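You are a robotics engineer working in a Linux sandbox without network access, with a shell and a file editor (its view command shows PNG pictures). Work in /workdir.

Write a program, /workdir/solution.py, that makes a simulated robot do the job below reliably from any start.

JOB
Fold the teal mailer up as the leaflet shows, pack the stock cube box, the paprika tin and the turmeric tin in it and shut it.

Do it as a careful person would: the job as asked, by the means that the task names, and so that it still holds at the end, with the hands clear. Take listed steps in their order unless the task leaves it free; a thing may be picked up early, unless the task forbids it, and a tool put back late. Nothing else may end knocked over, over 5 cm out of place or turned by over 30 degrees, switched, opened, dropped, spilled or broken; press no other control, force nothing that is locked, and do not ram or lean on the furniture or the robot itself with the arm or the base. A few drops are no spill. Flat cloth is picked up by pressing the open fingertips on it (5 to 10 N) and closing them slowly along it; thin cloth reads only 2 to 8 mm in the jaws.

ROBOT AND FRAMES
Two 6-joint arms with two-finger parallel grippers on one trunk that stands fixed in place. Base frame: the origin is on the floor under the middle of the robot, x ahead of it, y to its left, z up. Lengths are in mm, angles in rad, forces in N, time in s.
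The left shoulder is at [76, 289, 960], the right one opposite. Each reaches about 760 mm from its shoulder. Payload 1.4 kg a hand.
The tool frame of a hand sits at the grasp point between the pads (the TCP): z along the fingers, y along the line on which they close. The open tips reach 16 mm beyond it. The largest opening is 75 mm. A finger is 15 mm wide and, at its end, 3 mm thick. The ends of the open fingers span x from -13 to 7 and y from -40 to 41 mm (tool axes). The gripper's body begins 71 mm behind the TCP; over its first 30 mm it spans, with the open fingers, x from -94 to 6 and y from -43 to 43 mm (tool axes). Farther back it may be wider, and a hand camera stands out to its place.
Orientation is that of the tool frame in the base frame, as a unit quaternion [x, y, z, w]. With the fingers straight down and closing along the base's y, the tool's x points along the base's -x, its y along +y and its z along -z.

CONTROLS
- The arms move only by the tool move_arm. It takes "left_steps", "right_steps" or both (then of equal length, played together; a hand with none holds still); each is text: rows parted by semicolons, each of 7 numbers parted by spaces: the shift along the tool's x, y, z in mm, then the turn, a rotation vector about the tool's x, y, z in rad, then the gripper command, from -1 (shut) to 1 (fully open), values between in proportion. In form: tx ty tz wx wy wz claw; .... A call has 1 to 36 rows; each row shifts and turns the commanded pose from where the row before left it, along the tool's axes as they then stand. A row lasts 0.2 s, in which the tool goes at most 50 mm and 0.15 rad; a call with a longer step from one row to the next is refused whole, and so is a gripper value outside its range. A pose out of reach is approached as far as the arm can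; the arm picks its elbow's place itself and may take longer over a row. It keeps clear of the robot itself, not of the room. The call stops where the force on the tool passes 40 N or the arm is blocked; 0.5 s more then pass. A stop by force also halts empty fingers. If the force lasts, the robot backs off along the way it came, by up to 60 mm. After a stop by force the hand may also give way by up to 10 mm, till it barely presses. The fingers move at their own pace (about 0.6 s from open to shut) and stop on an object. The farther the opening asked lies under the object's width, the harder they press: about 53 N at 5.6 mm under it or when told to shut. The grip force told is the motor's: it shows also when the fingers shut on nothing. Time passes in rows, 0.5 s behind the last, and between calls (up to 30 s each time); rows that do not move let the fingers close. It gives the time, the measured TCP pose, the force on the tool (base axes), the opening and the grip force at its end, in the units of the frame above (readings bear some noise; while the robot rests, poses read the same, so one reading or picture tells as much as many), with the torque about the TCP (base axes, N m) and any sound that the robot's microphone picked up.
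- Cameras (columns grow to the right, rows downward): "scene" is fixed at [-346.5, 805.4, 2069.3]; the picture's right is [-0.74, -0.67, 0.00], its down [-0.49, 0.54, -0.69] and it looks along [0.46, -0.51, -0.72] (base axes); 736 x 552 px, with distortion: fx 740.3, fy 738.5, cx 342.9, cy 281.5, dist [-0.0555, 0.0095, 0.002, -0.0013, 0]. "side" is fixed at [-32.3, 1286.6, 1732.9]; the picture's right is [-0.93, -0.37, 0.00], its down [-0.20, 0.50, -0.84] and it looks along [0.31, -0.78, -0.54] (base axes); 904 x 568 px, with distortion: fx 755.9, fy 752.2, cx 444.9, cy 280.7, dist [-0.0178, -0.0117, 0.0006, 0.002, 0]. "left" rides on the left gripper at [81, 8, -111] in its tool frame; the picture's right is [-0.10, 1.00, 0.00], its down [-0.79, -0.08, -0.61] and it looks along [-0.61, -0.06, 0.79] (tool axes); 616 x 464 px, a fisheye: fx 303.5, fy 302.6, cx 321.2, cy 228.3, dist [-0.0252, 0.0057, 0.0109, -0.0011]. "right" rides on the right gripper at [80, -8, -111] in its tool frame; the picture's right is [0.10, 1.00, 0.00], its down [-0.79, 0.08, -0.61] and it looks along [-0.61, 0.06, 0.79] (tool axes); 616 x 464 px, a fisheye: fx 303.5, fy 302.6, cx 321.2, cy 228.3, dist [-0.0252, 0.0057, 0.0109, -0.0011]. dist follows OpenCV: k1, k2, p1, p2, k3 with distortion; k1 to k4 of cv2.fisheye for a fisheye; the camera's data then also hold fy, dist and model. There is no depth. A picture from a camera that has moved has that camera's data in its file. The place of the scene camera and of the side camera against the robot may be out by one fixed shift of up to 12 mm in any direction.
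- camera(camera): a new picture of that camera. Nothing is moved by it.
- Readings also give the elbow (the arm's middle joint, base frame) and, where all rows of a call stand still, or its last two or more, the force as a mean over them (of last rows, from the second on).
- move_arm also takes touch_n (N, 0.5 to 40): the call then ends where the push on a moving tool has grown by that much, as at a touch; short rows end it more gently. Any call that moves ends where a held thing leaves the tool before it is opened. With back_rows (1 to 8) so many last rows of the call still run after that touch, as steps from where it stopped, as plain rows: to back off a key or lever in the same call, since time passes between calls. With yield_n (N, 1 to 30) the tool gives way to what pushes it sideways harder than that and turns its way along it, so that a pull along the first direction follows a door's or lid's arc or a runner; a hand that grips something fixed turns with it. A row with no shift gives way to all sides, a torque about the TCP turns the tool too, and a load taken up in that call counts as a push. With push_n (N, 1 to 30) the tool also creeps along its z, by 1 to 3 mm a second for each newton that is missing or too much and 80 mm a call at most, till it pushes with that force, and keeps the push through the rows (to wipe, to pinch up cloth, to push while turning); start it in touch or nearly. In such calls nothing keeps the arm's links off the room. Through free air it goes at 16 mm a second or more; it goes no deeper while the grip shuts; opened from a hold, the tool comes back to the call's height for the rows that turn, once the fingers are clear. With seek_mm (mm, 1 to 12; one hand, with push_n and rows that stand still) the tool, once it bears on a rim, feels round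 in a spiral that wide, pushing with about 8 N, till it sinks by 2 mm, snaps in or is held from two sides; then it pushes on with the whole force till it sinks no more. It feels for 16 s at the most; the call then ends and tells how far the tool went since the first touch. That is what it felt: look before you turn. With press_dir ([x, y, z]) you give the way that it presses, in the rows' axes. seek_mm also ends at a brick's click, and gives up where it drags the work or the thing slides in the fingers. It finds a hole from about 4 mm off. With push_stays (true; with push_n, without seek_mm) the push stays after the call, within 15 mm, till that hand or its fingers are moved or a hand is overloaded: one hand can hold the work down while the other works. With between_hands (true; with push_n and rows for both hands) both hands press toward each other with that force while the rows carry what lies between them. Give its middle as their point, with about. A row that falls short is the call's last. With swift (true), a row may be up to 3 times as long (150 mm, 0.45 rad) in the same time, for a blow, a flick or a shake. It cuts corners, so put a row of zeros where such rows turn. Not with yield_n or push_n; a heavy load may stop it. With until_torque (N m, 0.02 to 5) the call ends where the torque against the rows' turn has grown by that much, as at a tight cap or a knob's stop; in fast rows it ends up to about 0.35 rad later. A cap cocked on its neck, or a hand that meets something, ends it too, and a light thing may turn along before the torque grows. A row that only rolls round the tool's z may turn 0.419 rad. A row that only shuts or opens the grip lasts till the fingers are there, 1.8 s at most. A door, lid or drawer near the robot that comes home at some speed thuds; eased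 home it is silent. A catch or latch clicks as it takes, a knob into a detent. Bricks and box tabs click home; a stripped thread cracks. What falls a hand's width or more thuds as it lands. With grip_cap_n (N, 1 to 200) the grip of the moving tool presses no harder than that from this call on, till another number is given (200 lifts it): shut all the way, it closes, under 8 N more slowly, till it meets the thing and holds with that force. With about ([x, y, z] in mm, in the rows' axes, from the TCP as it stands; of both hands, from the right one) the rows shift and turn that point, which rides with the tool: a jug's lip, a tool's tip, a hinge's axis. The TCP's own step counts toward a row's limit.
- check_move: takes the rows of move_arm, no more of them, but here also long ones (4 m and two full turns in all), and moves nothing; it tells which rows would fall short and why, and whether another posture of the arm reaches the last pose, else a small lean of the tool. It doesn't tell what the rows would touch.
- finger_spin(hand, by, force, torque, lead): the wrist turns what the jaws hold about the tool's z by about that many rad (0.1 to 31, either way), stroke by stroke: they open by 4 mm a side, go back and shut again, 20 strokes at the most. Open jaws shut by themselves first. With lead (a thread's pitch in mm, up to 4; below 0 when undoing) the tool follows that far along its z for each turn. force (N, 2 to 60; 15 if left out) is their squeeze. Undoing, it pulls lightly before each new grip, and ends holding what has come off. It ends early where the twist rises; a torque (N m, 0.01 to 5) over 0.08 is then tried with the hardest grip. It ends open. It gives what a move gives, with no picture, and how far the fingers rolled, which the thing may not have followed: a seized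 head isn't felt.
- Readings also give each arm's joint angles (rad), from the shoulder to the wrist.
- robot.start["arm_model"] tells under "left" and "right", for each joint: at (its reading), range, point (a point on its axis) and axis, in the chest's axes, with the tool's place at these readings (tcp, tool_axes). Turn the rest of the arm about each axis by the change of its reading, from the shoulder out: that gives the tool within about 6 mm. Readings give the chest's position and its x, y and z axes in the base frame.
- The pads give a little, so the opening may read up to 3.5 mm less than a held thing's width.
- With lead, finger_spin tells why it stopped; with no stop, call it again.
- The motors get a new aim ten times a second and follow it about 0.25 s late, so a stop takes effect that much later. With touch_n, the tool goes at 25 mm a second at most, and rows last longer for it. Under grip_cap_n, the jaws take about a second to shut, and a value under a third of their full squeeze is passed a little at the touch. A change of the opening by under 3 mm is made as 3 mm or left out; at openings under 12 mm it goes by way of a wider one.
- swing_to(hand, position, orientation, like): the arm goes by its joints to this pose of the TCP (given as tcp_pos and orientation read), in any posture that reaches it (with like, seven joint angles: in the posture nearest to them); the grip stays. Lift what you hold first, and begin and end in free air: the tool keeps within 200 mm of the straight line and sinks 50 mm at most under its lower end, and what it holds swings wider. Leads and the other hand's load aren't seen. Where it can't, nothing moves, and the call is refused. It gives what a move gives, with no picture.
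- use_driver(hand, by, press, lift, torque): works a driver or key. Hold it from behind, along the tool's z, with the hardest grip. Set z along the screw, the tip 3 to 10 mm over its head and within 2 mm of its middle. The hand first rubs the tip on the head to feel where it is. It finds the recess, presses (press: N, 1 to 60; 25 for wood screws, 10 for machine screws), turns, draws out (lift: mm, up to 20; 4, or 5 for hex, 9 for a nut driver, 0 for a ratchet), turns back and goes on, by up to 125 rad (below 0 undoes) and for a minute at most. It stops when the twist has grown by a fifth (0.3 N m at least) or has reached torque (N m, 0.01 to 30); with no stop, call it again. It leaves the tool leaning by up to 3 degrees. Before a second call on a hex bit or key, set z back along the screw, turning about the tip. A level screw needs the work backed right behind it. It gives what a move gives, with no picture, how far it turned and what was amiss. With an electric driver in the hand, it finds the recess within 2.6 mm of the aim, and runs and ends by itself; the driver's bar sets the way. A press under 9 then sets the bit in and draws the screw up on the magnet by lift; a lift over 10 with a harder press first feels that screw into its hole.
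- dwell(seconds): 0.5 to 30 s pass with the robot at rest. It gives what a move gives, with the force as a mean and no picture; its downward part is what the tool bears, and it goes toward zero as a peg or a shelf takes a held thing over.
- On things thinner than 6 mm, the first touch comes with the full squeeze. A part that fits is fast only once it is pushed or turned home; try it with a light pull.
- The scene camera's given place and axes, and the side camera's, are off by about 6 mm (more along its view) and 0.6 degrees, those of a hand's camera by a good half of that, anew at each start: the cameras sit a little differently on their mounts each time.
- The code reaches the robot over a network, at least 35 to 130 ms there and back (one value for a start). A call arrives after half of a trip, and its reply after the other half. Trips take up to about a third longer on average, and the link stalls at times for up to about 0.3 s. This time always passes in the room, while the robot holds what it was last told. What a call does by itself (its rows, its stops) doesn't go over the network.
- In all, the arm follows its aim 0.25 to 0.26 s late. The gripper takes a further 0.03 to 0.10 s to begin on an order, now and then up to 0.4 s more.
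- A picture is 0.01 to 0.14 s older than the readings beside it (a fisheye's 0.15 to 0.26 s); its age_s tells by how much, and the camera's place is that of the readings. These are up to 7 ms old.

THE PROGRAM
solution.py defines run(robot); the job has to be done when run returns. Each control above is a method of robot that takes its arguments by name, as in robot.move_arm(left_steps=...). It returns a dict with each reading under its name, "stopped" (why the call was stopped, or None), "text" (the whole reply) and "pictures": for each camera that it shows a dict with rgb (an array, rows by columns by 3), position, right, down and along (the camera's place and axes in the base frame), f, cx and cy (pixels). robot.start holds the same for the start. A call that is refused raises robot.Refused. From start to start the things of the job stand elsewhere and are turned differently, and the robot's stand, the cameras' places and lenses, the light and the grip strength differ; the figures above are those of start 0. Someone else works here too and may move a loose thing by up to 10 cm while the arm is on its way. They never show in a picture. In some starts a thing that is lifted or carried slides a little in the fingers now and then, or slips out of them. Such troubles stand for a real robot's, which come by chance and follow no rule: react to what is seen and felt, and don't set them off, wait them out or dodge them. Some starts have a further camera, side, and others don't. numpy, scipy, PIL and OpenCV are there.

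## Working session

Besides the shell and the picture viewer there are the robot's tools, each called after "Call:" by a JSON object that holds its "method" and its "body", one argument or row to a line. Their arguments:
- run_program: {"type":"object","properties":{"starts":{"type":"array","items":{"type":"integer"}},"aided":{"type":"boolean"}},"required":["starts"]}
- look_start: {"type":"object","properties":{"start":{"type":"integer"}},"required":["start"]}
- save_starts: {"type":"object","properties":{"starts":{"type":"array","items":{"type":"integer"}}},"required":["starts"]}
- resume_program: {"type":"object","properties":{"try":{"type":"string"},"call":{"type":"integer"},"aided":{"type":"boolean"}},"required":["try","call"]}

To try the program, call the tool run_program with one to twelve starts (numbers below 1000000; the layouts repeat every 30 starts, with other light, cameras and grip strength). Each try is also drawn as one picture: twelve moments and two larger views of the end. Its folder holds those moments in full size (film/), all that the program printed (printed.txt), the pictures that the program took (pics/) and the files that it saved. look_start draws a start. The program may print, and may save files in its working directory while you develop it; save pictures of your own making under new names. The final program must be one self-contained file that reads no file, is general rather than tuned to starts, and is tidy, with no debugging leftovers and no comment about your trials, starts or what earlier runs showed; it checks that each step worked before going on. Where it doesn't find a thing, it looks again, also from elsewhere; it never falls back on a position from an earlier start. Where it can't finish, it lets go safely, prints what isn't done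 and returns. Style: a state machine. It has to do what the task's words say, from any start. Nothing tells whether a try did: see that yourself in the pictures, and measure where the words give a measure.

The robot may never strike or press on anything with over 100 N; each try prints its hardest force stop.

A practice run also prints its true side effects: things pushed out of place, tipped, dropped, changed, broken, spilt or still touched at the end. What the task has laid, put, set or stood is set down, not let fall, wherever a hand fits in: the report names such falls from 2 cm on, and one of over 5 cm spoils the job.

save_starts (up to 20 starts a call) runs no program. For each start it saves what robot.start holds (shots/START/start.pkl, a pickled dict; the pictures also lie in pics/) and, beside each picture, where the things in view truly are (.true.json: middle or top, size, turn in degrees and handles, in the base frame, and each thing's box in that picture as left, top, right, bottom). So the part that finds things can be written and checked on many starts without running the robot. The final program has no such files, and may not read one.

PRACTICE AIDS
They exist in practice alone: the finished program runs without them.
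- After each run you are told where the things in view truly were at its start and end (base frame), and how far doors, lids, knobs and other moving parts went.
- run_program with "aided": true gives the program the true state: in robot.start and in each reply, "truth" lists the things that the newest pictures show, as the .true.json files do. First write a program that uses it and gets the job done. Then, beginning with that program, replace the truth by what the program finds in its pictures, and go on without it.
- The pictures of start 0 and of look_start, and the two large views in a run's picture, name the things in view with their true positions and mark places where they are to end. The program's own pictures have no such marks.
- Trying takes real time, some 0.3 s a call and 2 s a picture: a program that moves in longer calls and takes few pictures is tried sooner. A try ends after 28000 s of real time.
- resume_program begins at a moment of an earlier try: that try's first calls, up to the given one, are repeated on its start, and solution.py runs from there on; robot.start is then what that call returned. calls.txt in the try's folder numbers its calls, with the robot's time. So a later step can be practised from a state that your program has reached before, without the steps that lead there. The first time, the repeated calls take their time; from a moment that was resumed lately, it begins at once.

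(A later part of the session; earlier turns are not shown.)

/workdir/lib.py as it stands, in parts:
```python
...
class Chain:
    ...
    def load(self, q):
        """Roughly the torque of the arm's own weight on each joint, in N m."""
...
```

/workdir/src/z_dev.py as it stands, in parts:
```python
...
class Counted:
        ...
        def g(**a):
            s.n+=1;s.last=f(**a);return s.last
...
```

```bash
cd /workdir; cat src/c_arm.py src/d_flat.py src/z_dev.py
```

```text
# ---------------------------------------------------------------- arms

FRICTION = np.radians([0.22, 0.72, 0.42, 0.30, 0.38, 0.32])
STIFFNESS = vec(80, 80, 80, 40, 15, 15)
ERROR_SIZE = np.r_[np.radians([1.0, 1.5, 1.5, 3, 3, 5]), [4, 4, 4], np.radians([0.5, 0.5, 0.5]),
                   np.radians([0.01, 0.1, 0.2, 0.4, 0.4, 0.1]), np.radians([0.08] * 6)]


class Trouble(Exception):
    """A step did not work out."""


class Arm:
    """One arm with its calibration. Poses are true poses; joint angles are the motors' readings."""

    def __init__(self, hand, reading):
        self.hand = hand
        self.chain = Chain(SIDE[hand])
        self.errors = np.zeros(len(ERROR_SIZE))
        self.mount = MOUNTS[hand]
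        self.note(reading)
        self.rebase()
        self.claw = float(np.clip(self.width / 37.5 - 1, -1, 1))

    def note(self, reading):
        self.read = pose(Rotation.from_quat(reading[self.hand + '_orientation']).as_matrix(),
                         reading[self.hand + '_tcp_pos'])
        self.q = np.delete(reading[self.hand + '_joint angles'], 2)
        self.width = reading[self.hand + '_gripper_width']
        self.force = vec(*reading[self.hand + '_ft_force'])

    def rebase(self):
        """Take the place where the arm stands for its command."""
        self.sent, self.aim = self.read, self.q.copy()
        self.lead, self.push = np.zeros(6), np.zeros(4)

    def strain(self):
        """On which side of its play each joint lies, from -1 to 1."""
        return np.clip((self.chain.solve(self.sent) - self.q) / (0.5 * FRICTION), -1, 1)

    def stand(self, errors):
        return pose(p=self.chain.shoulder) @ nudge(errors[6:12]) @ pose(p=-self.chain.shoulder)

    def true_pose(self, q, strain, errors=None, load=None):
        e = self.errors if errors is None else errors
        load = self.chain.load(q) if load is None else load
        return self.stand(e) @ self.chain.forward(q + e[:6] + e[12:18] * load + e[18:] * strain)[0]

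    def joints_for(self, T):
        e = self.errors
        q = self.chain.solve(inverse(self.stand(e)) @ T) - e[:6]
        return q - e[12:18] * self.chain.load(q)

    @property
    def now(self):
        return self.true_pose(self.q, self.strain())

    @property
    def meant(self):
        return self.true_pose(self.aim, np.zeros(6))

    def order(self, q, push):
        """The pose to command so that the joints come to q while the fingertips push with a force."""
        self.lead = np.clip(self.lead + (q - self.aim) / np.radians(0.12), -1, 1)
        self.aim, self.push = q, push
        T, points, axes = self.chain.forward(q)
        torque = np.cross(axes, carry(T, TIP + (0, push[3], 0)) - points) @ push[:3] / 1000
        return self.chain.forward(q + (FRICTION - self.errors[18:]) * self.lead + torque / STIFFNESS)[0]


class Step:
    """A waypoint: a tool pose, the force that the fingertips exert there, and the opening in mm."""

    def __init__(self, T, push=(0, 0, 0), width=None, offset=0.0):
        self.T, self.push, self.width = T, vec(*push, offset), width


class Body:
    """Both arms, moved along paths of true poses."""

    def __init__(self, robot):
        self.robot = robot
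        self.reading = robot.start
        self.arms = {hand: Arm(hand, robot.start) for hand in SIDE}
        self.sounds = []

    def __getitem__(self, hand):
        return self.arms[hand]

    def hear(self, reading):
        self.reading = reading
        for arm in self.arms.values():
            arm.note(reading)
        self.sounds += [line for line in reading['text'].split('\n') if 'sound' in line or 'heard' in line]

    def play(self, rows, **options):
        """Play rows of (joints, push, claw) for each hand; False if the robot stopped the move."""
        orders = {}
        for hand, path in rows.items():
            orders[hand] = [(self[hand].order(q, push), claw) for q, push, claw in path]
        fine = {hand: [] for hand in rows}
        last = {hand: self[hand].sent for hand in rows}
        for i in range(len(next(iter(orders.values())))):
            gaps = [apart(last[hand], orders[hand][i][0]) for hand in rows]
            parts = int(max(max(mm / 48, rad / 0.145) for mm, rad in gaps)) + 1
            for hand in rows:
                T, claw = orders[hand][i]
                fine[hand] += [(blend(last[hand], T, (k + 1) / parts), claw) for k in range(parts)]
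                last[hand] = T
        for first in range(0, len(next(iter(fine.values()))), 36):
            steps = {}
            for hand, path in fine.items():
                arm, text = self[hand], []
                for T, claw in path[first:first + 36]:
                    D = inverse(arm.sent) @ T
                    text.append(' '.join(f'{v:.5f}' for v in (*D[:3, 3], *rotvec(D[:3, :3]), claw)))
                    arm.sent, arm.claw = T, claw
                steps[hand + '_steps'] = ';'.join(text)
            self.hear(self.robot.move_arm(**steps, **options))
            short = [line for line in self.reading['text'].split('\n') if 'out of reach' in line]
            if self.reading['stopped'] or short:
                for hand in rows:
                    self[hand].rebase()
                if short:
                    raise Trouble(short[0])
                return False
        return True

    def move(self, paths, speed=90, spin=0.6, by_joints=False, **options):
        """Take hands through lists of waypoints, in step with each other."""
        paths = {hand: [s if isinstance(s, Step) else Step(s) for s in (p if isinstance(p, list) else [p])]
                 for hand, p in paths.items()}
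        rows = {hand: [] for hand in paths}
        last = {hand: (self[hand].meant, self[hand].aim, self[hand].push, self[hand].claw) for hand in paths}
        for i in range(max(map(len, paths.values()))):
            goals = {hand: path[min(i, len(path) - 1)] for hand, path in paths.items()}
            count = 1
            for hand, goal in goals.items():
                mm, rad = apart(last[hand][0], goal.T)
                newton = np.linalg.norm((goal.push - last[hand][2])[:3])
                count = max(count, int(np.ceil(max(mm / speed, rad / spin, newton / 15) / 0.2)))
            for hand, goal in goals.items():
                T, q, push, claw = last[hand]
                end = self[hand].joints_for(goal.T)
                shut = claw if goal.width is None else float(np.clip(goal.width / 37.5 - 1, -1, 1))
                for t in np.arange(1, count + 1) / count:
                    joints = q + (end - q) * t if by_joints else self[hand].joints_for(blend(T, goal.T, t))
                    if leeway(joints) < min(0.0, leeway(q)):
                        raise Trouble(f'the {hand} hand cannot reach {np.round(goal.T[:3, 3])}')
                    rows[hand].append((joints, push + (goal.push - push) * t, claw + (shut - claw) * t))
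                last[hand] = (goal.T, end, goal.push, shut)
        return self.play(rows, **options)

    def look(self, camera):
        view = View(self.robot.camera(camera=camera)['pictures'][camera])
        view.name = camera
        if camera in SIDE:
            arm = self[camera]
            view.q, view.strain, view.width = arm.q.copy(), arm.strain(), arm.width
            view.pose = arm.now @ arm.mount
        return view


HALF_OUTLINE = [(-117, 10), (-117, 95), (-114.5, 95), (-112, 127), (-99, 150), (-66, 150), (-64, 148), (-64, 97),
                (-60, 97), (-60, 157), (-56, 157), (-53, 219), (53, 219), (56, 157), (60, 157), (60, 97), (64, 97),
                (64, 148), (66, 150), (99, 150), (112, 127), (114.5, 95), (117, 95), (117, 88), (121, 88),
                (125, 101), (135, 114), (150, 126), (167, 136), (207, 136), (224, 88), (232, 88), (232, 83), (265, 83), (277, 77), (283, 63)]
OUTLINE = np.array(HALF_OUTLINE + [(u, -v) for u, v in HALF_OUTLINE[::-1]], float)
CARD = 2.5
TABLE = 740.0


def outline_points():
    points, along = [], []
    for a, b in zip(OUTLINE[:-1], OUTLINE[1:]):
        length = np.linalg.norm(b - a)
        slit = max(abs(abs(a[0]) - 62), abs(abs(b[0]) - 62)) < 3
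        if length > 22 and not slit:
            t = np.arange(3, length - 2, 4)[:, None] / length
            points += list(a + t * (b - a))
            along += [(b - a) / length] * len(t)
    count = len(points)
    return np.c_[points, np.full(count, CARD)], np.c_[along, np.zeros(count)]


def camera_over_blank(view, camera, reaches=(30, 18, 9, 4, 2, 2)):
    """Refine a camera's pose in the flat blank's frame. Gives the pose, its weight and the count of edge points."""
    points, along = outline_points()
    x = np.zeros(6)
    for reach in reaches:
        guess = camera @ nudge(x)
        pixels, normals = across(view, points, along, guess)
        inward = view.project(points - np.cross((0, 0, 1), along), guess) - pixels
        normals *= np.sign((inward * normals).sum(1))[:, None]
        where, height, _, _ = find_steps(view.teal, pixels, normals, reach)
        seen = pixels + where[:, None] * normals
        good = (height > 0.12) & (sample(view.light, seen - 3 * normals) > 0.9 * sample(view.light, seen + 3 * normals))
        if good.sum() < 30:
            return camera, None, 0

        def misfit(x):
            off = ((view.project(points[good], camera @ nudge(x)) - seen[good]) * normals[good]).sum(1)
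            return np.r_[off, x[:3] / 30, x[3:] / 0.2]
        fit = least_squares(misfit, x, loss='cauchy', f_scale=max(0.6, reach / 5))
        x = fit.x
    spread = np.linalg.inv(fit.jac.T @ fit.jac) * 0.5 ** 2 + np.diag([0.3 ** 2] * 3 + [0.002 ** 2] * 3)
    return camera @ nudge(x), np.linalg.cholesky(np.linalg.inv(spread)).T, int((abs(fit.fun[:-6]) < 0.8).sum())


def frame_of(place):
    return pose(rz(place[2]), (place[0], place[1], TABLE))


def calibrate(body, shots, place):
    """Fit both arms' errors and the blank's place to pictures of the flat blank."""
    size = len(ERROR_SIZE)
    loads = [body[view.name].chain.load(view.q) for view, _, _ in shots]

    def misfit(x):
        blank, out = frame_of(place + x[:3]), [x[3:], x[:3] / 100]
        for (view, camera, weight), load in zip(shots, loads):
            arm = body[view.name]
            errors = (x[3:3 + size] if view.name == 'left' else x[3 + size:]) * ERROR_SIZE
            D = inverse(blank @ camera) @ arm.true_pose(view.q, view.strain, errors, load) @ arm.mount
            out.append(weight @ np.r_[D[:3, 3], cv2.Rodrigues(D[:3, :3])[0].ravel()])
        return np.concatenate(out)
    fit = least_squares(misfit, np.zeros(3 + 2 * size), loss='soft_l1', f_scale=2.0, max_nfev=25)
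    body['left'].errors = fit.x[3:3 + size] * ERROR_SIZE
    body['right'].errors = fit.x[3 + size:] * ERROR_SIZE
    return place + fit.x[:3], np.sqrt(np.mean(fit.fun[3 + 2 * size:] ** 2))


# ---- development aids
import pickle, os, sys
np.set_printoptions(precision=1, suppress=True, linewidth=200)
SHORT={'front wall':'F','back wall':'B','left front ear':'eLF','right front ear':'eRF','left back ear':'eLB','right back ear':'eRB','left outer wall':'oL','right outer wall':'oR','left wall top':'tL','right wall top':'tR','left inner wall':'iL','right inner wall':'iR','lid':'lid','left lid wing':'wL','right lid wing':'wR','tuck flap':'flap'}
def truth(r):
    return {t['name'].replace('teal mailer ',''):t for t in r.get('truth') or []}
def tline(r):
    T=truth(r);m=T.get('teal mailer');s=''
    if m: s=f"M({m['centre'][0]:.0f},{m['centre'][1]:.0f},{m['centre'][2]:.0f},{m['yaw']+90:.0f},t{m['tilt']})"
    return s+' '+' '.join(f"{k}={T[n]['now']:.1f}" for n,k in SHORT.items() if n in T and abs(T[n]['now'])>=.3)
class Counted:
    def __init__(s,robot,n=0): s._r=robot;s.n=n;s.start=robot.start;s.Refused=robot.Refused;s.last=robot.start
    def __getattr__(s,k):
        f=getattr(s._r,k)
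        def g(**a):
            s.n+=1;s.last=f(**a);return s.last
        return g
def checkpoint(name,body,**more):
    r=body.robot;body.robot=None;rd=body.reading;body.reading=None
    pickle.dump(dict(n=r.n,arms={h:{k:v for k,v in a.__dict__.items() if k!='chain'} for h,a in body.arms.items()},**more),open(f'ck_{name}.pkl','wb'));body.robot=r;body.reading=rd
    print(f'CHECKPOINT {name} call {r.n}')
def restore(robot,path):
    d=pickle.load(open('/workdir/runs/'+path,'rb'));robot=Counted(robot,d['n'])
    if 'left_tcp_pos' not in robot.start: robot.start=robot.dwell(seconds=0.5)
    body=Body(robot)
    for h in SIDE: body[h].__dict__.update(d['arms'][h])
    for h in SIDE: body[h].push=np.r_[body[h].push,0][:4]
    return body,d
```

```bash
cd /workdir; cat x_cal.py x_util.py x_pinch.py e14.py
```

```text
PARK={h:pose(DOWN,[270,400*SIDE[h],950]) for h in SIDE}
def quick_cal(robot):
    robot=Counted(robot);b=Body(robot);m=truth(robot.start)['teal mailer'];place=vec(*m['centre'][:2],m['yaw']+90);rng=np.random.default_rng(1)
    b.move({'right':PARK['right']},speed=240,by_joints=True);shots=[];M=frame_of(place)
    for h in SIDE:
        n=0;ms=[];s=SIDE[h];C=[]
        while len(C)<8:
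            R=rz(rng.uniform(-70,70)-s*10+(20 if s<0 else 0))@ry(rng.uniform(-40,15))@rx(rng.uniform(-25,25))@DOWN
            T=pose(R,M[:3,3]+[rng.uniform(-60,90),rng.uniform(-120,120),rng.uniform(70,130)])
            if leeway(b[h].joints_for(T))>.12: C.append(T)
        while C:
            T=C.pop(np.argmin([np.abs(b[h].joints_for(T)-b[h].q).max() for T in C]))
            b.move({h:[T,T]},speed=200,spin=.7,by_joints=True);v=b.look(h)
            cam,w,n=camera_over_blank(v,inverse(M)@v.pose);x=find_mount(v,MOUNTS[h])
            if x is not None: ms.append(x)
            if n>60: shots.append((v,cam,w))
        b[h].mount=MOUNTS[h]@nudge(np.median(ms,0))
        b.move({h:PARK[h]},speed=240,by_joints=True)
    p,rms=calibrate(b,shots,place);print('place',place,p,'rms',rms,len(shots))
    for h in SIDE: print(h,b[h].errors/ERROR_SIZE)
    return b,p
def tool(yaw,tilt,roll=0): return rz(yaw)@rx(roll)@ry(-tilt)@DOWN
def at(M,p,R,pt=TIP): return M@pose(R,vec(*p)-R@pt)
def low(R,w=0):
    # the lowest corner of the closed tips, as a tool point
    C=np.array([[x,y,16] for x in(-5,6) for y in(-3-w/2,3+w/2)]);return (C@R.T)[:,2].min()-(R@TIP)[2]
def mk(b,M):
    def rep(tag,h):
        a=b[h];print(tag,h[0],'tip',carry(inverse(M)@a.now,TIP),'F',a.force@M[:3,:3],tline(b.robot.last),b.reading['stopped'] or '',*b.sounds);b.sounds.clear()
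    return rep
def pinch_lift(b,h,M,origin,out,L,a,sgn,tilt,top,rep,F=8,N=18,hold=5):
    out=vec(*out);up=vec(0,0,1);W=M[:3,:3]
    def frame(rho):
        e=out*cosd(rho)+up*sind(rho);n=-out*sind(rho)+up*cosd(rho);y=sgn*e;z=-n
        return np.c_[np.cross(y,z),y,z]@ry(-tilt)
    def P(rho,w,lift=0):
        R=frame(rho);corner=vec(6 if tilt>0 else 0,-sgn*(w/2+(3 if rho>0 else 0)),16)
        return at(M,vec(*origin)-out*(a+(3 if rho>0 else 0))+up*(3+lift),R,corner)
    w0=min(75,L+a+7);r0=-np.degrees(4/w0)
    b.move({h:Step(P(r0,w0,45),width=w0)},speed=200,by_joints=True,grip_cap_n=200);b.look(h)
    b.move({h:[P(r0,w0,4),Step(P(r0,w0),(0,0,-8))]},speed=50);rep('down',h)
    S=Step(P(r0,L+a),(0,0,-N),width=L+a-9,offset=-sgn*w0*.35)
    b.move({h:[S]*6},grip_cap_n=F);print('w',b[h].width,b.reading[h+'_grasp_force'],end=' ');rep('shut',h)
    for ths in((4,8,12),(18,top)):
        path=[]
        for th in ths:
            dx,dy=L*cosd(th)+1.5*sind(th)+a,L*sind(th)-1.5*cosd(th)-1.5;w=np.hypot(dx,dy)
            path.append(Step(P(np.degrees(np.arctan2(dy,dx)),w),(0,0,-N),offset=-sgn*w/2))
        b.move({h:path},spin=.4);print('w',b[h].width,b.reading[h+'_grasp_force'],end=' ');rep(f'th{th}',h)
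    for k in range(hold): r=b.robot.dwell(seconds=1.0);print('   ',r[h+'_gripper_width'],tline(r)[20:])
    T=b[h].meant;b.move({h:[Step(T,(0,0,-8),width=75,offset=-sgn*w/2)]*2+[Step(pose(p=(0,0,40))@T)]},grip_cap_n=200);rep('free',h)
def run(robot):
    b,d=restore(robot,'018_start11/ck_drag.pkl');pl=d['place'];M=frame_of(pl);rep=mk(b,M);W=M[:3,:3]
    pinch_lift(b,'left',M,(0,159.7,0),(0,1,0),58,10,1,0,50,rep,F=5,N=18)
    pinch_lift(b,'left',M,(-59,60,0),(-1,0,0),57,8,-1,0,50,rep,F=5,N=18)
    b.move({'left':pose(p=(0,120,40))@b['left'].meant},speed=200)
    checkpoint('lifted',b,place=pl)
    R=tool(70,40);b.move({'right':Step(at(M,(25,-40,60),R),width=40)},speed=200,by_joints=True);z=3-low(R)
    b.move({'right':[at(M,(25,-40,z+3),R),Step(at(M,(25,-40,z),R),(0,0,-20))]},speed=50)
    def P(th,r,back=12):
        R=rx(-25)@ry(-back)@tool(-90,0)
        return at(M,(-59-r*cosd(th)-4.5*sind(th),30,1.5+r*sind(th)-4.5*cosd(th)),R)
    b.move({'left':[Step(pose(p=(0,0,60))@P(8,75),width=0),P(8,75)]},speed=120);b.look('left');rep('start','left')
    def dw(n): b.robot.dwell(seconds=n);print(f'   {n}s',tline(b.robot.last)[20:])
    b.move({'left':[P(12,55),P(30,45)]},speed=50);rep('30','left')
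    for th,hold in((60,0),(90,0),(120,30),(145,8)):
        b.move({'left':[P(a,42,12 if a<90 else 0) for a in range(45,th+1,5)]},speed=80);rep(f'push{th}','left');print('   meant',carry(inverse(M)@b['left'].meant,TIP))
        if hold: dw(hold);b.look('side')
        b.move({'left':[P(a,42,12 if a<90 else 0) for a in range(th,14,-15)]},speed=80);rep('  back','left')
    b.look('side');b.look('right')
```

View /workdir/start0/pics/000_scene.png

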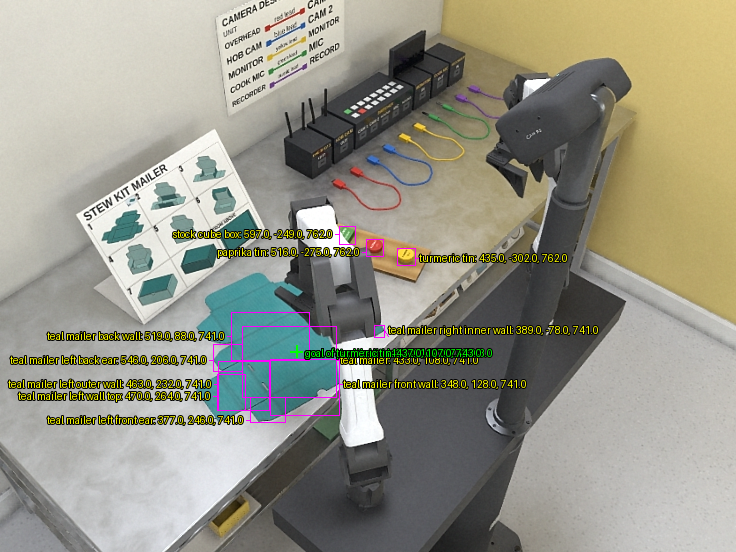

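View /workdir/start0/pics/000_side.png

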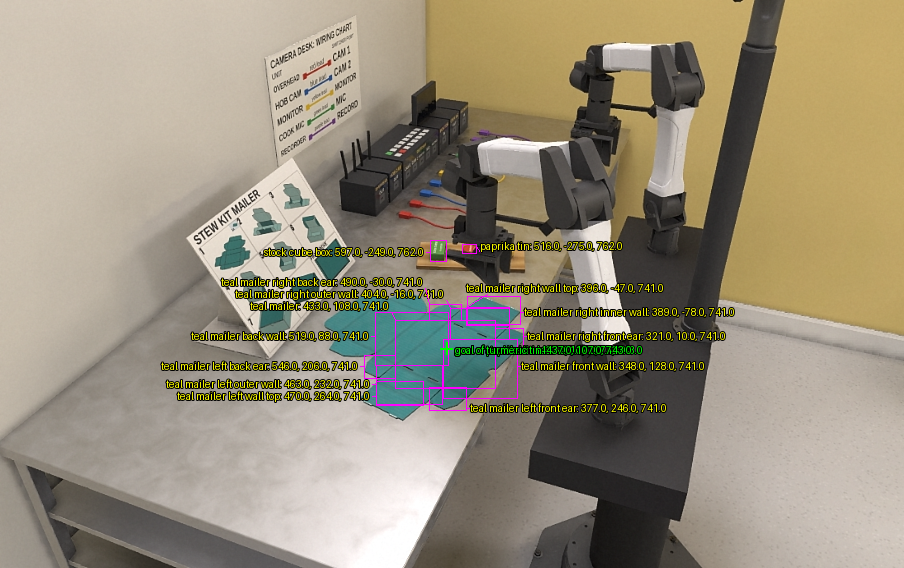

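```bash
cd /workdir; ls runs | tail -30; ls shots/0 shots/0/pics; python3 -c "
import json
d=json.load(open('shots/0/pics/000_scene.true.json'))
for t in (d if isinstance(d,list) else d.get('things',d)): print(t)
" | cut -c1-420; cat top.py; cat g3.py; cat g1.py | head -60
```

```text
003_start4
004_start0
004_start11
005_start11
006_start11
007_start11
008_start11
009_start11
010_start11
011_start11
012_start11
013_start11
014_start11
015_start11
016_start11
017_start1
017_start2
018_start11
019_start11
020_start11
021_start11
shots/0:
pics
start.pkl

shots/0/pics:
000_left.json
000_left.png
000_left.true.json
000_right.json
000_right.png
000_right.true.json
000_scene.json
000_scene.png
000_scene.true.json
000_side.json
000_side.png
000_side.true.json
{'name': 'teal mailer', 'centre': [433.0, 108.0, 741.0], 'size': [196.0, 118.0, 3.0], 'yaw': -103.0, 'tilt': 0, 'foot_top_z': [740.0, 743.0], 'box': [242, 326, 336, 397]}
{'name': 'stock cube box', 'centre': [597.0, -249.0, 762.0], 'size': [68.0, 36.0, 20.0], 'yaw': -72.0, 'tilt': 0, 'foot_top_z': [752.0, 772.0], 'box': [339, 226, 355, 244]}
{'name': 'teal mailer inside', 'top': [437.0, 107.0, 743.0], 'size': [152.0, 91.0], 'yaw': -103.0}
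{'name': 'paprika tin', 'centre': [516.0, -275.0, 762.0], 'size': [44.0, 44.0, 20.0], 'yaw': -72.0, 'tilt': 0, 'foot_top_z': [752.0, 772.0], 'box': [366, 239, 383, 256]}
{'name': 'turmeric tin', 'centre': [435.0, -302.0, 762.0], 'size': [44.0, 44.0, 20.0], 'yaw': -72.0, 'tilt': 0, 'foot_top_z': [752.0, 772.0], 'box': [397, 248, 415, 265]}
{'name': 'teal mailer front wall', 'centre': [348.0, 128.0, 741.0], 'moves': 'turns', 'axis': [0.23, 0.97, 0.0], 'pivot': [376.0, 122.0, 741.0], 'now': 0.0, 'shut_open': [90.0, 0.0], 'box': [270, 359, 339, 415]}
{'name': 'teal mailer right front ear', 'centre': [321.0, 10.0, 741.0], 'handles': [[320.0, -11.0, 741.0]], 'moves': 'turns', 'axis': [-0.97, 0.23, 0.0], 'pivot': [325.0, 36.0, 741.0], 'now': -0.0, 'shut_open': [90.0, 0.0]}
{'name': 'teal mailer right outer wall', 'centre': [404.0, -16.0, 741.0], 'moves': 'turns', 'axis': [-0.97, 0.23, 0.0], 'pivot': [410.0, 13.0, 741.0], 'now': -0.0, 'shut_open': [90.0, 0.0]}
{'name': 'teal mailer left front ear', 'centre': [377.0, 246.0, 741.0], 'handles': [[386.0, 265.0, 741.0]], 'moves': 'turns', 'axis': [0.97, -0.23, 0.0], 'pivot': [369.0, 221.0, 741.0], 'now': -0.0, 'shut_open': [90.0, 0.0], 'box': [250, 397, 285, 422]}
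{'name': 'teal mailer right wall top', 'centre': [396.0, -47.0, 741.0], 'moves': 'turns', 'axis': [-0.97, 0.23, 0.0], 'pivot': [397.0, -44.0, 741.0], 'now': 0.0, 'shut_open': [90.0, 0.0]}
{'name': 'teal mailer right inner wall', 'centre': [389.0, -78.0, 741.0], 'handles': [[384.0, -98.0, 741.0]], 'moves': 'turns', 'axis': [-0.97, 0.23, 0.0], 'pivot': [395.0, -51.0, 741.0], 'now': 0.0, 'shut_open': [90.0, 0.0], 'box': [374, 325, 384, 337]}
{'name': 'teal mailer left outer wall', 'centre': [463.0, 232.0, 741.0], 'moves': 'turns', 'axis': [0.97, -0.23, 0.0], 'pivot': [456.0, 204.0, 741.0], 'now': -0.0, 'shut_open': [90.0, 0.0], 'box': [218, 361, 269, 410]}
{'name': 'teal mailer back wall', 'centre': [519.0, 88.0, 741.0], 'moves': 'turns', 'axis': [-0.23, -0.97, 0.0], 'pivot': [491.0, 95.0, 741.0], 'now': -0.0, 'shut_open': [90.0, 0.0], 'box': [231, 312, 309, 360]}
{'name': 'teal mailer right back ear', 'centre': [490.0, -30.0, 741.0], 'handles': [[481.0, -49.0, 741.0]], 'moves': 'turns', 'axis': [-0.97, 0.23, 0.0], 'pivot': [498.0, -5.0, 741.0], 'now': 0.0, 'shut_open': [90.0, 0.0]}
{'name': 'teal mailer left wall top', 'centre': [470.0, 264.0, 741.0], 'moves': 'turns', 'axis': [0.97, -0.23, 0.0], 'pivot': [469.0, 260.0, 741.0], 'now': 0.0, 'shut_open': [90.0, 0.0], 'box': [217, 374, 245, 410]}
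{'name': 'teal mailer left back ear', 'centre': [546.0, 206.0, 741.0], 'handles': [[547.0, 227.0, 741.0]], 'moves': 'turns', 'axis': [0.97, -0.23, 0.0], 'pivot': [541.0, 180.0, 741.0], 'now': 0.0, 'shut_open': [90.0, 0.0], 'box': [213, 344, 242, 371]}
from lib import *
import pickle,json,glob
from PIL import Image,ImageDraw
tiles=[]
for s in range(30):
    st=pickle.load(open(f'shots/{s}/start.pkl','rb'));out=[]
    X,Y=np.meshgrid(np.arange(950,50,-3.5),np.arange(560,-480,-3.5),indexing='ij');P=np.stack([X,Y,X*0+741],-1);acc=[]
    for c in('scene','side'):
        v=View(st['pictures'][c]);px=v.project(P).astype(np.float32);acc.append(cv2.remap(v.rgb,px[...,0],px[...,1],cv2.INTER_LINEAR).astype(float))
    a=np.where((acc[0].mean(2)>acc[1].mean(2))[...,None],acc[0],acc[0])
    a=np.where((acc[0].mean(2)<55)[...,None],acc[1],acc[0])
    im=Image.fromarray(a.astype(np.uint8));d=ImageDraw.Draw(im)
    for x in(200,400,600,800): d.line([(0,(950-x)/3.5),(8,(950-x)/3.5)],fill='red')
    d.line([(560/3.5,245),(560/3.5,257)],fill='red');d.ellipse([(560-100)/3.5-2,550/3.5-2,(560-100)/3.5+2,550/3.5+2],fill='red');d.text((2,2),str(s),fill='yellow');tiles.append(im)
w,h=tiles[0].size;W=Image.new('RGB',(w*6,h*5))
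for k,t in enumerate(tiles): W.paste(t,(k%6*w,k//6*h))
W.save('/tmp/top.png');print(W.size)
names=set()
for f in glob.glob('shots/*/pics/*.true.json'): names|={t['name'] for t in json.load(open(f))['things']}
print([n for n in names if 'mailer' not in n])
import numpy as np,pickle
from scipy.optimize import least_squares
np.set_printoptions(precision=0,suppress=True,linewidth=200)
AA,BB=pickle.load(open('guard_data.pkl','rb'))
FA=np.array([a[0] for a in AA]);FB=np.array([a[1] for a in AA]);Wd=np.array([a[2] for a in AA],float);L=np.array([a[3] for a in AA])
FC=np.array([a[0] for a in BB]);WC=np.array([a[1] for a in BB],float);LC=np.array([a[2] for a in BB])
# symmetric pairs: link,x,y,z,r,finger,mirror
S=[(4,0,2,10,7,1,1),(4,-5,6,-20,12,1,1),(4,-25,3,-20,8,1,1),(4,-10,10,-55,15,1,1),(4,-45,5,-50,10,1,1),(4,-85,10,-62,8,1,1),
(4,-8,35,-82,12,0,1),(4,-88,30,-80,12,0,1),(4,-44,20,-90,25,0,1),(4,-44,0,-125,32,0,0),(4,-44,0,-160,32,0,0),(4,90,7,-122,14,0,0),(4,80,5,-105,12,0,0),(4,50,3,-124,9,0,0),(4,15,0,-124,9,0,0),
(2,18,0,1545,36,0,0),(2,-45,0,1542,36,0,0),(2,13,0,1490,44,0,0),(1,25,0,1470,47,0,0),(1,22,0,1420,32,0,0),(1,30,0,1360,32,0,0),(1,35,0,1300,38,0,0)]
S=np.array(S,float);idx=np.r_[np.arange(len(S)),np.nonzero(S[:,6])[0]];sg=np.r_[np.ones(len(S)),-np.ones(int(S[:,6].sum()))]
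lk=S[idx,0].astype(int);fs=S[idx,5]*sg;X0=S[:,1:5].copy()
def full(X): Y=X[idx].copy();Y[:,1]*=sg;return Y
def cen(F,Y,W):
    P=Y[None,:,:3]+(W[:,None]*fs[None]/2)[...,None]*np.array([0,1,0]);G=F[:,lk]
    return (G[...,:3,:3]@P[...,None])[...,0]+G[...,:3,3],G[...,:3,:3]
def boxgap(C,Y,B): 
    dx=C[...,0]-B[0];dz=np.maximum(C[...,2]-B[2],B[1]-C[...,2]);return np.where((dx>0)|(dz>0),np.hypot(np.maximum(dx,0),np.maximum(dz,0)),np.maximum(dx,dz))-Y[:,3]
x=np.r_[X0.ravel(),130,850,900];ar=np.arange(len(L));ac=np.arange(len(LC))
for outer in range(8):
    Y=full(x[:-3].reshape(-1,4));A,_=cen(FA,Y,Wd);B,_=cen(FB,Y,Wd);gap=np.linalg.norm(A[:,:,None]-B[:,None],axis=3)-Y[None,:,None,3]-Y[None,None,:,3]
    i,j=np.unravel_index(gap.reshape(len(L),-1).argmin(1),gap.shape[1:]);k=boxgap(cen(FC,Y,WC)[0],Y,x[-3:]).argmin(1)
    def one(F,Y,W,i,ar):
        P=Y[i,:3]+(W*fs[i]/2)[:,None]*np.array([0,1,0]);G=F[ar,lk[i]];return (G[:,:3,:3]@P[...,None])[...,0]+G[:,:3,3]
    xp=x.copy()
    def res(x):
        Y=full(x[:-3].reshape(-1,4));g=np.linalg.norm(one(FA,Y,Wd,i,ar)-one(FB,Y,Wd,j,ar),axis=1)-Y[i,3]-Y[j,3];c=boxgap(one(FC,Y,WC,k,ac),Y[k],x[-3:])
        return np.r_[np.where(L==1,g,np.minimum(g,0)),np.where(LC==1,c,np.minimum(c,0)),(x[:-3]-X0.ravel())*.7,(x-xp)*.7]
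    r=res(x);e=r[:len(L)][L==1];c=r[len(L):len(L)+len(LC)][LC==1];print(outer,np.percentile(e,[1,5,25,50,75,95,99]),np.percentile(c,[1,5,25,50,75,95,99]),x[-3:])
    x=least_squares(res,x,loss='soft_l1',f_scale=4,max_nfev=8).x
X=x[:-3].reshape(-1,4)
for n in range(len(S)): print(int(S[n,0]),X[n],S[n,5:],(idx[i]==n)[L==1].sum()+(idx[j]==n)[L==1].sum(),(idx[k]==n)[LC==1].sum())
from lib import *
import pickle,re,glob
np.set_printoptions(precision=0,suppress=True,linewidth=200)
CH={h:Chain(SIDE[h]) for h in SIDE}
def frames(h,T):
    c=CH[h];q=c.solve(T);F=[];A=np.eye(4)
    for p,a,ang in zip(c.points,c.axes,q):
        R=turn(a*ang);A=A@pose(R,p-R@p);F.append(A)
    s=SIDE[h];Mi=np.diag([1,s,1,1.]);O=pose(p=(0,300*s,0))@Mi
    return np.array([F[1]@O,F[2]@O,F[3]@O,F[4]@O,F[5]@c.tool@Mi])   # upper, fore, l4, l5, tool
AA=[];BB=[]
for f in glob.glob('runs/*/guard.pkl'):
    for d in pickle.load(open(f,'rb')):
        m=re.findall(r'(\w+) hand would fall short: [^(]*\(row (\d+): ([^;]*);',d['text']);h=d['mover']
        if any(int(r)==1 for _,r,_ in m) or len(m)>1: continue
        k=int(m[0][1])-1 if m else None;why=m[0][2] if m else ''
        Ts=d['P'][h]
        if k is None: S=[(Ts[-1],0)]
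        else: S=[(blend(Ts[k-1],Ts[k],.5),1)]
        for T,lab in S:
            if d['body']:
                if lab and 'body' not in why: continue
                BB.append((frames(h,T),d['width'],lab,SIDE[h]))
            else:
                if lab and 'other' not in why: continue
                o=OTHER[h];AA.append((frames(h,T),frames(o,d['P'][o][0]),d['width'],lab))
pickle.dump((AA,BB),open('guard_data.pkl','wb'));print(len(AA),sum(a[3] for a in AA),len(BB),sum(a[2] for a in BB))
```

```bash
cd /workdir; cat src/[a-y]_*.py > lib.py; python3 top.py; python3 - <<'E'
import json,glob
for s in range(30):
    T={}
    for f in glob.glob(f'shots/{s}/pics/*.true.json'):
        for t in json.load(open(f))['things']: T[t['name']]=t
    m=T.get('teal mailer');g=lambda n:(T[n]['centre'][:2] if n in T else None)
    print(s,m and (m['centre'][:2],m['yaw']+90),g('stock cube box'),g('paprika tin'),g('turmeric tin'),T.get('stock cube box',{}).get('yaw'),T.get('mailer leaflet'))
E
```

```text
(1788, 1290)
['stock cube box', 'paprika tin', 'red lead', 'blue lead', 'turmeric tin', 'goods board']
0 ([433.0, 108.0], -13.0) [597.0, -249.0] [516.0, -275.0] [435.0, -302.0] -72.0 None
1 ([408.0, 227.0], -9.0) [503.0, -135.0] [588.0, -135.0] [673.0, -134.0] 90.0 None
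2 ([439.0, 197.0], 10.0) [432.0, -128.0] [511.0, -159.0] [590.0, -191.0] 68.0 None
3 ([451.0, 131.0], -23.0) [636.0, -157.0] [556.0, -186.0] [476.0, -215.0] -70.0 None
4 ([502.0, 274.0], -5.0) [631.0, -65.0] [548.0, -81.0] [464.0, -98.0] -79.0 None
5 ([444.0, 105.0], -37.0) [400.0, -291.0] [484.0, -303.0] [568.0, -315.0] 82.0 None
6 ([412.0, 79.0], 9.0) [572.0, -306.0] [490.0, -328.0] [407.0, -350.0] -75.0 None
7 ([440.0, 37.0], 22.0) [542.0, -317.0] [464.0, -285.0] [385.0, -253.0] -112.0 None
8 ([376.0, 186.0], -9.0) [397.0, -119.0] [400.0, -204.0] [404.0, -289.0] 2.0 None
9 ([472.0, 160.0], 6.0) [548.0, -142.0] [633.0, -137.0] [718.0, -133.0] 93.0 None
10 ([447.0, 109.0], -11.0) [490.0, -382.0] [490.0, -297.0] [490.0, -212.0] -180.0 None
11 ([364.0, 84.0], -6.0) [683.0, -249.0] [603.0, -277.0] [523.0, -305.0] -71.0 None
12 ([429.0, 129.0], -30.0) [551.0, -202.0] [467.0, -217.0] [383.0, -232.0] -80.0 None
13 ([337.0, 221.0], -25.0) [594.0, -46.0] [511.0, -61.0] [427.0, -76.0] -80.0 None
14 ([479.0, 175.0], -40.0) [576.0, -178.0] [493.0, -195.0] [410.0, -212.0] -78.0 None
15 ([459.0, 252.0], 0.0) [689.0, -59.0] [621.0, -110.0] [553.0, -162.0] -53.0 None
16 ([491.0, 245.0], 2.0) [659.0, -114.0] [576.0, -98.0] [492.0, -82.0] -101.0 None
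17 ([449.0, 5.0], 4.0) [659.0, -268.0] [590.0, -317.0] [521.0, -367.0] -54.0 None
18 ([374.0, 206.0], -15.0) [403.0, -96.0] [381.0, -178.0] [360.0, -260.0] -15.0 None
19 ([397.0, 197.0], 17.0) [417.0, -284.0] [426.0, -200.0] [435.0, -115.0] 174.0 None
20 ([403.0, 194.0], 47.0) [586.0, -135.0] [520.0, -188.0] [454.0, -241.0] -51.0 None
21 ([476.0, 171.0], -39.0) [455.0, -136.0] [539.0, -150.0] [623.0, -163.0] 81.0 None
22 ([338.0, 110.0], -40.0) [369.0, -221.0] [393.0, -302.0] [418.0, -384.0] 17.0 None
23 ([450.0, 177.0], -15.0) [676.0, -198.0] [597.0, -229.0] [518.0, -261.0] -68.0 None
24 ([378.0, 61.0], -17.0) [519.0, -301.0] [437.0, -281.0] [354.0, -260.0] -104.0 None
25 ([436.0, 65.0], -3.0) [579.0, -290.0] [499.0, -260.0] [420.0, -231.0] -110.0 None
26 ([318.0, -35.0], -6.0) [397.0, -356.0] [468.0, -310.0] [539.0, -264.0] 123.0 None
27 ([413.0, 109.0], -24.0) [658.0, -141.0] [596.0, -198.0] [533.0, -256.0] -47.0 None
28 ([333.0, 170.0], 5.0) [508.0, -29.0] [507.0, -114.0] [506.0, -199.0] -1.0 None
29 ([464.0, 185.0], -8.0) [367.0, -220.0] [451.0, -213.0] [536.0, -206.0] 95.0 None
```

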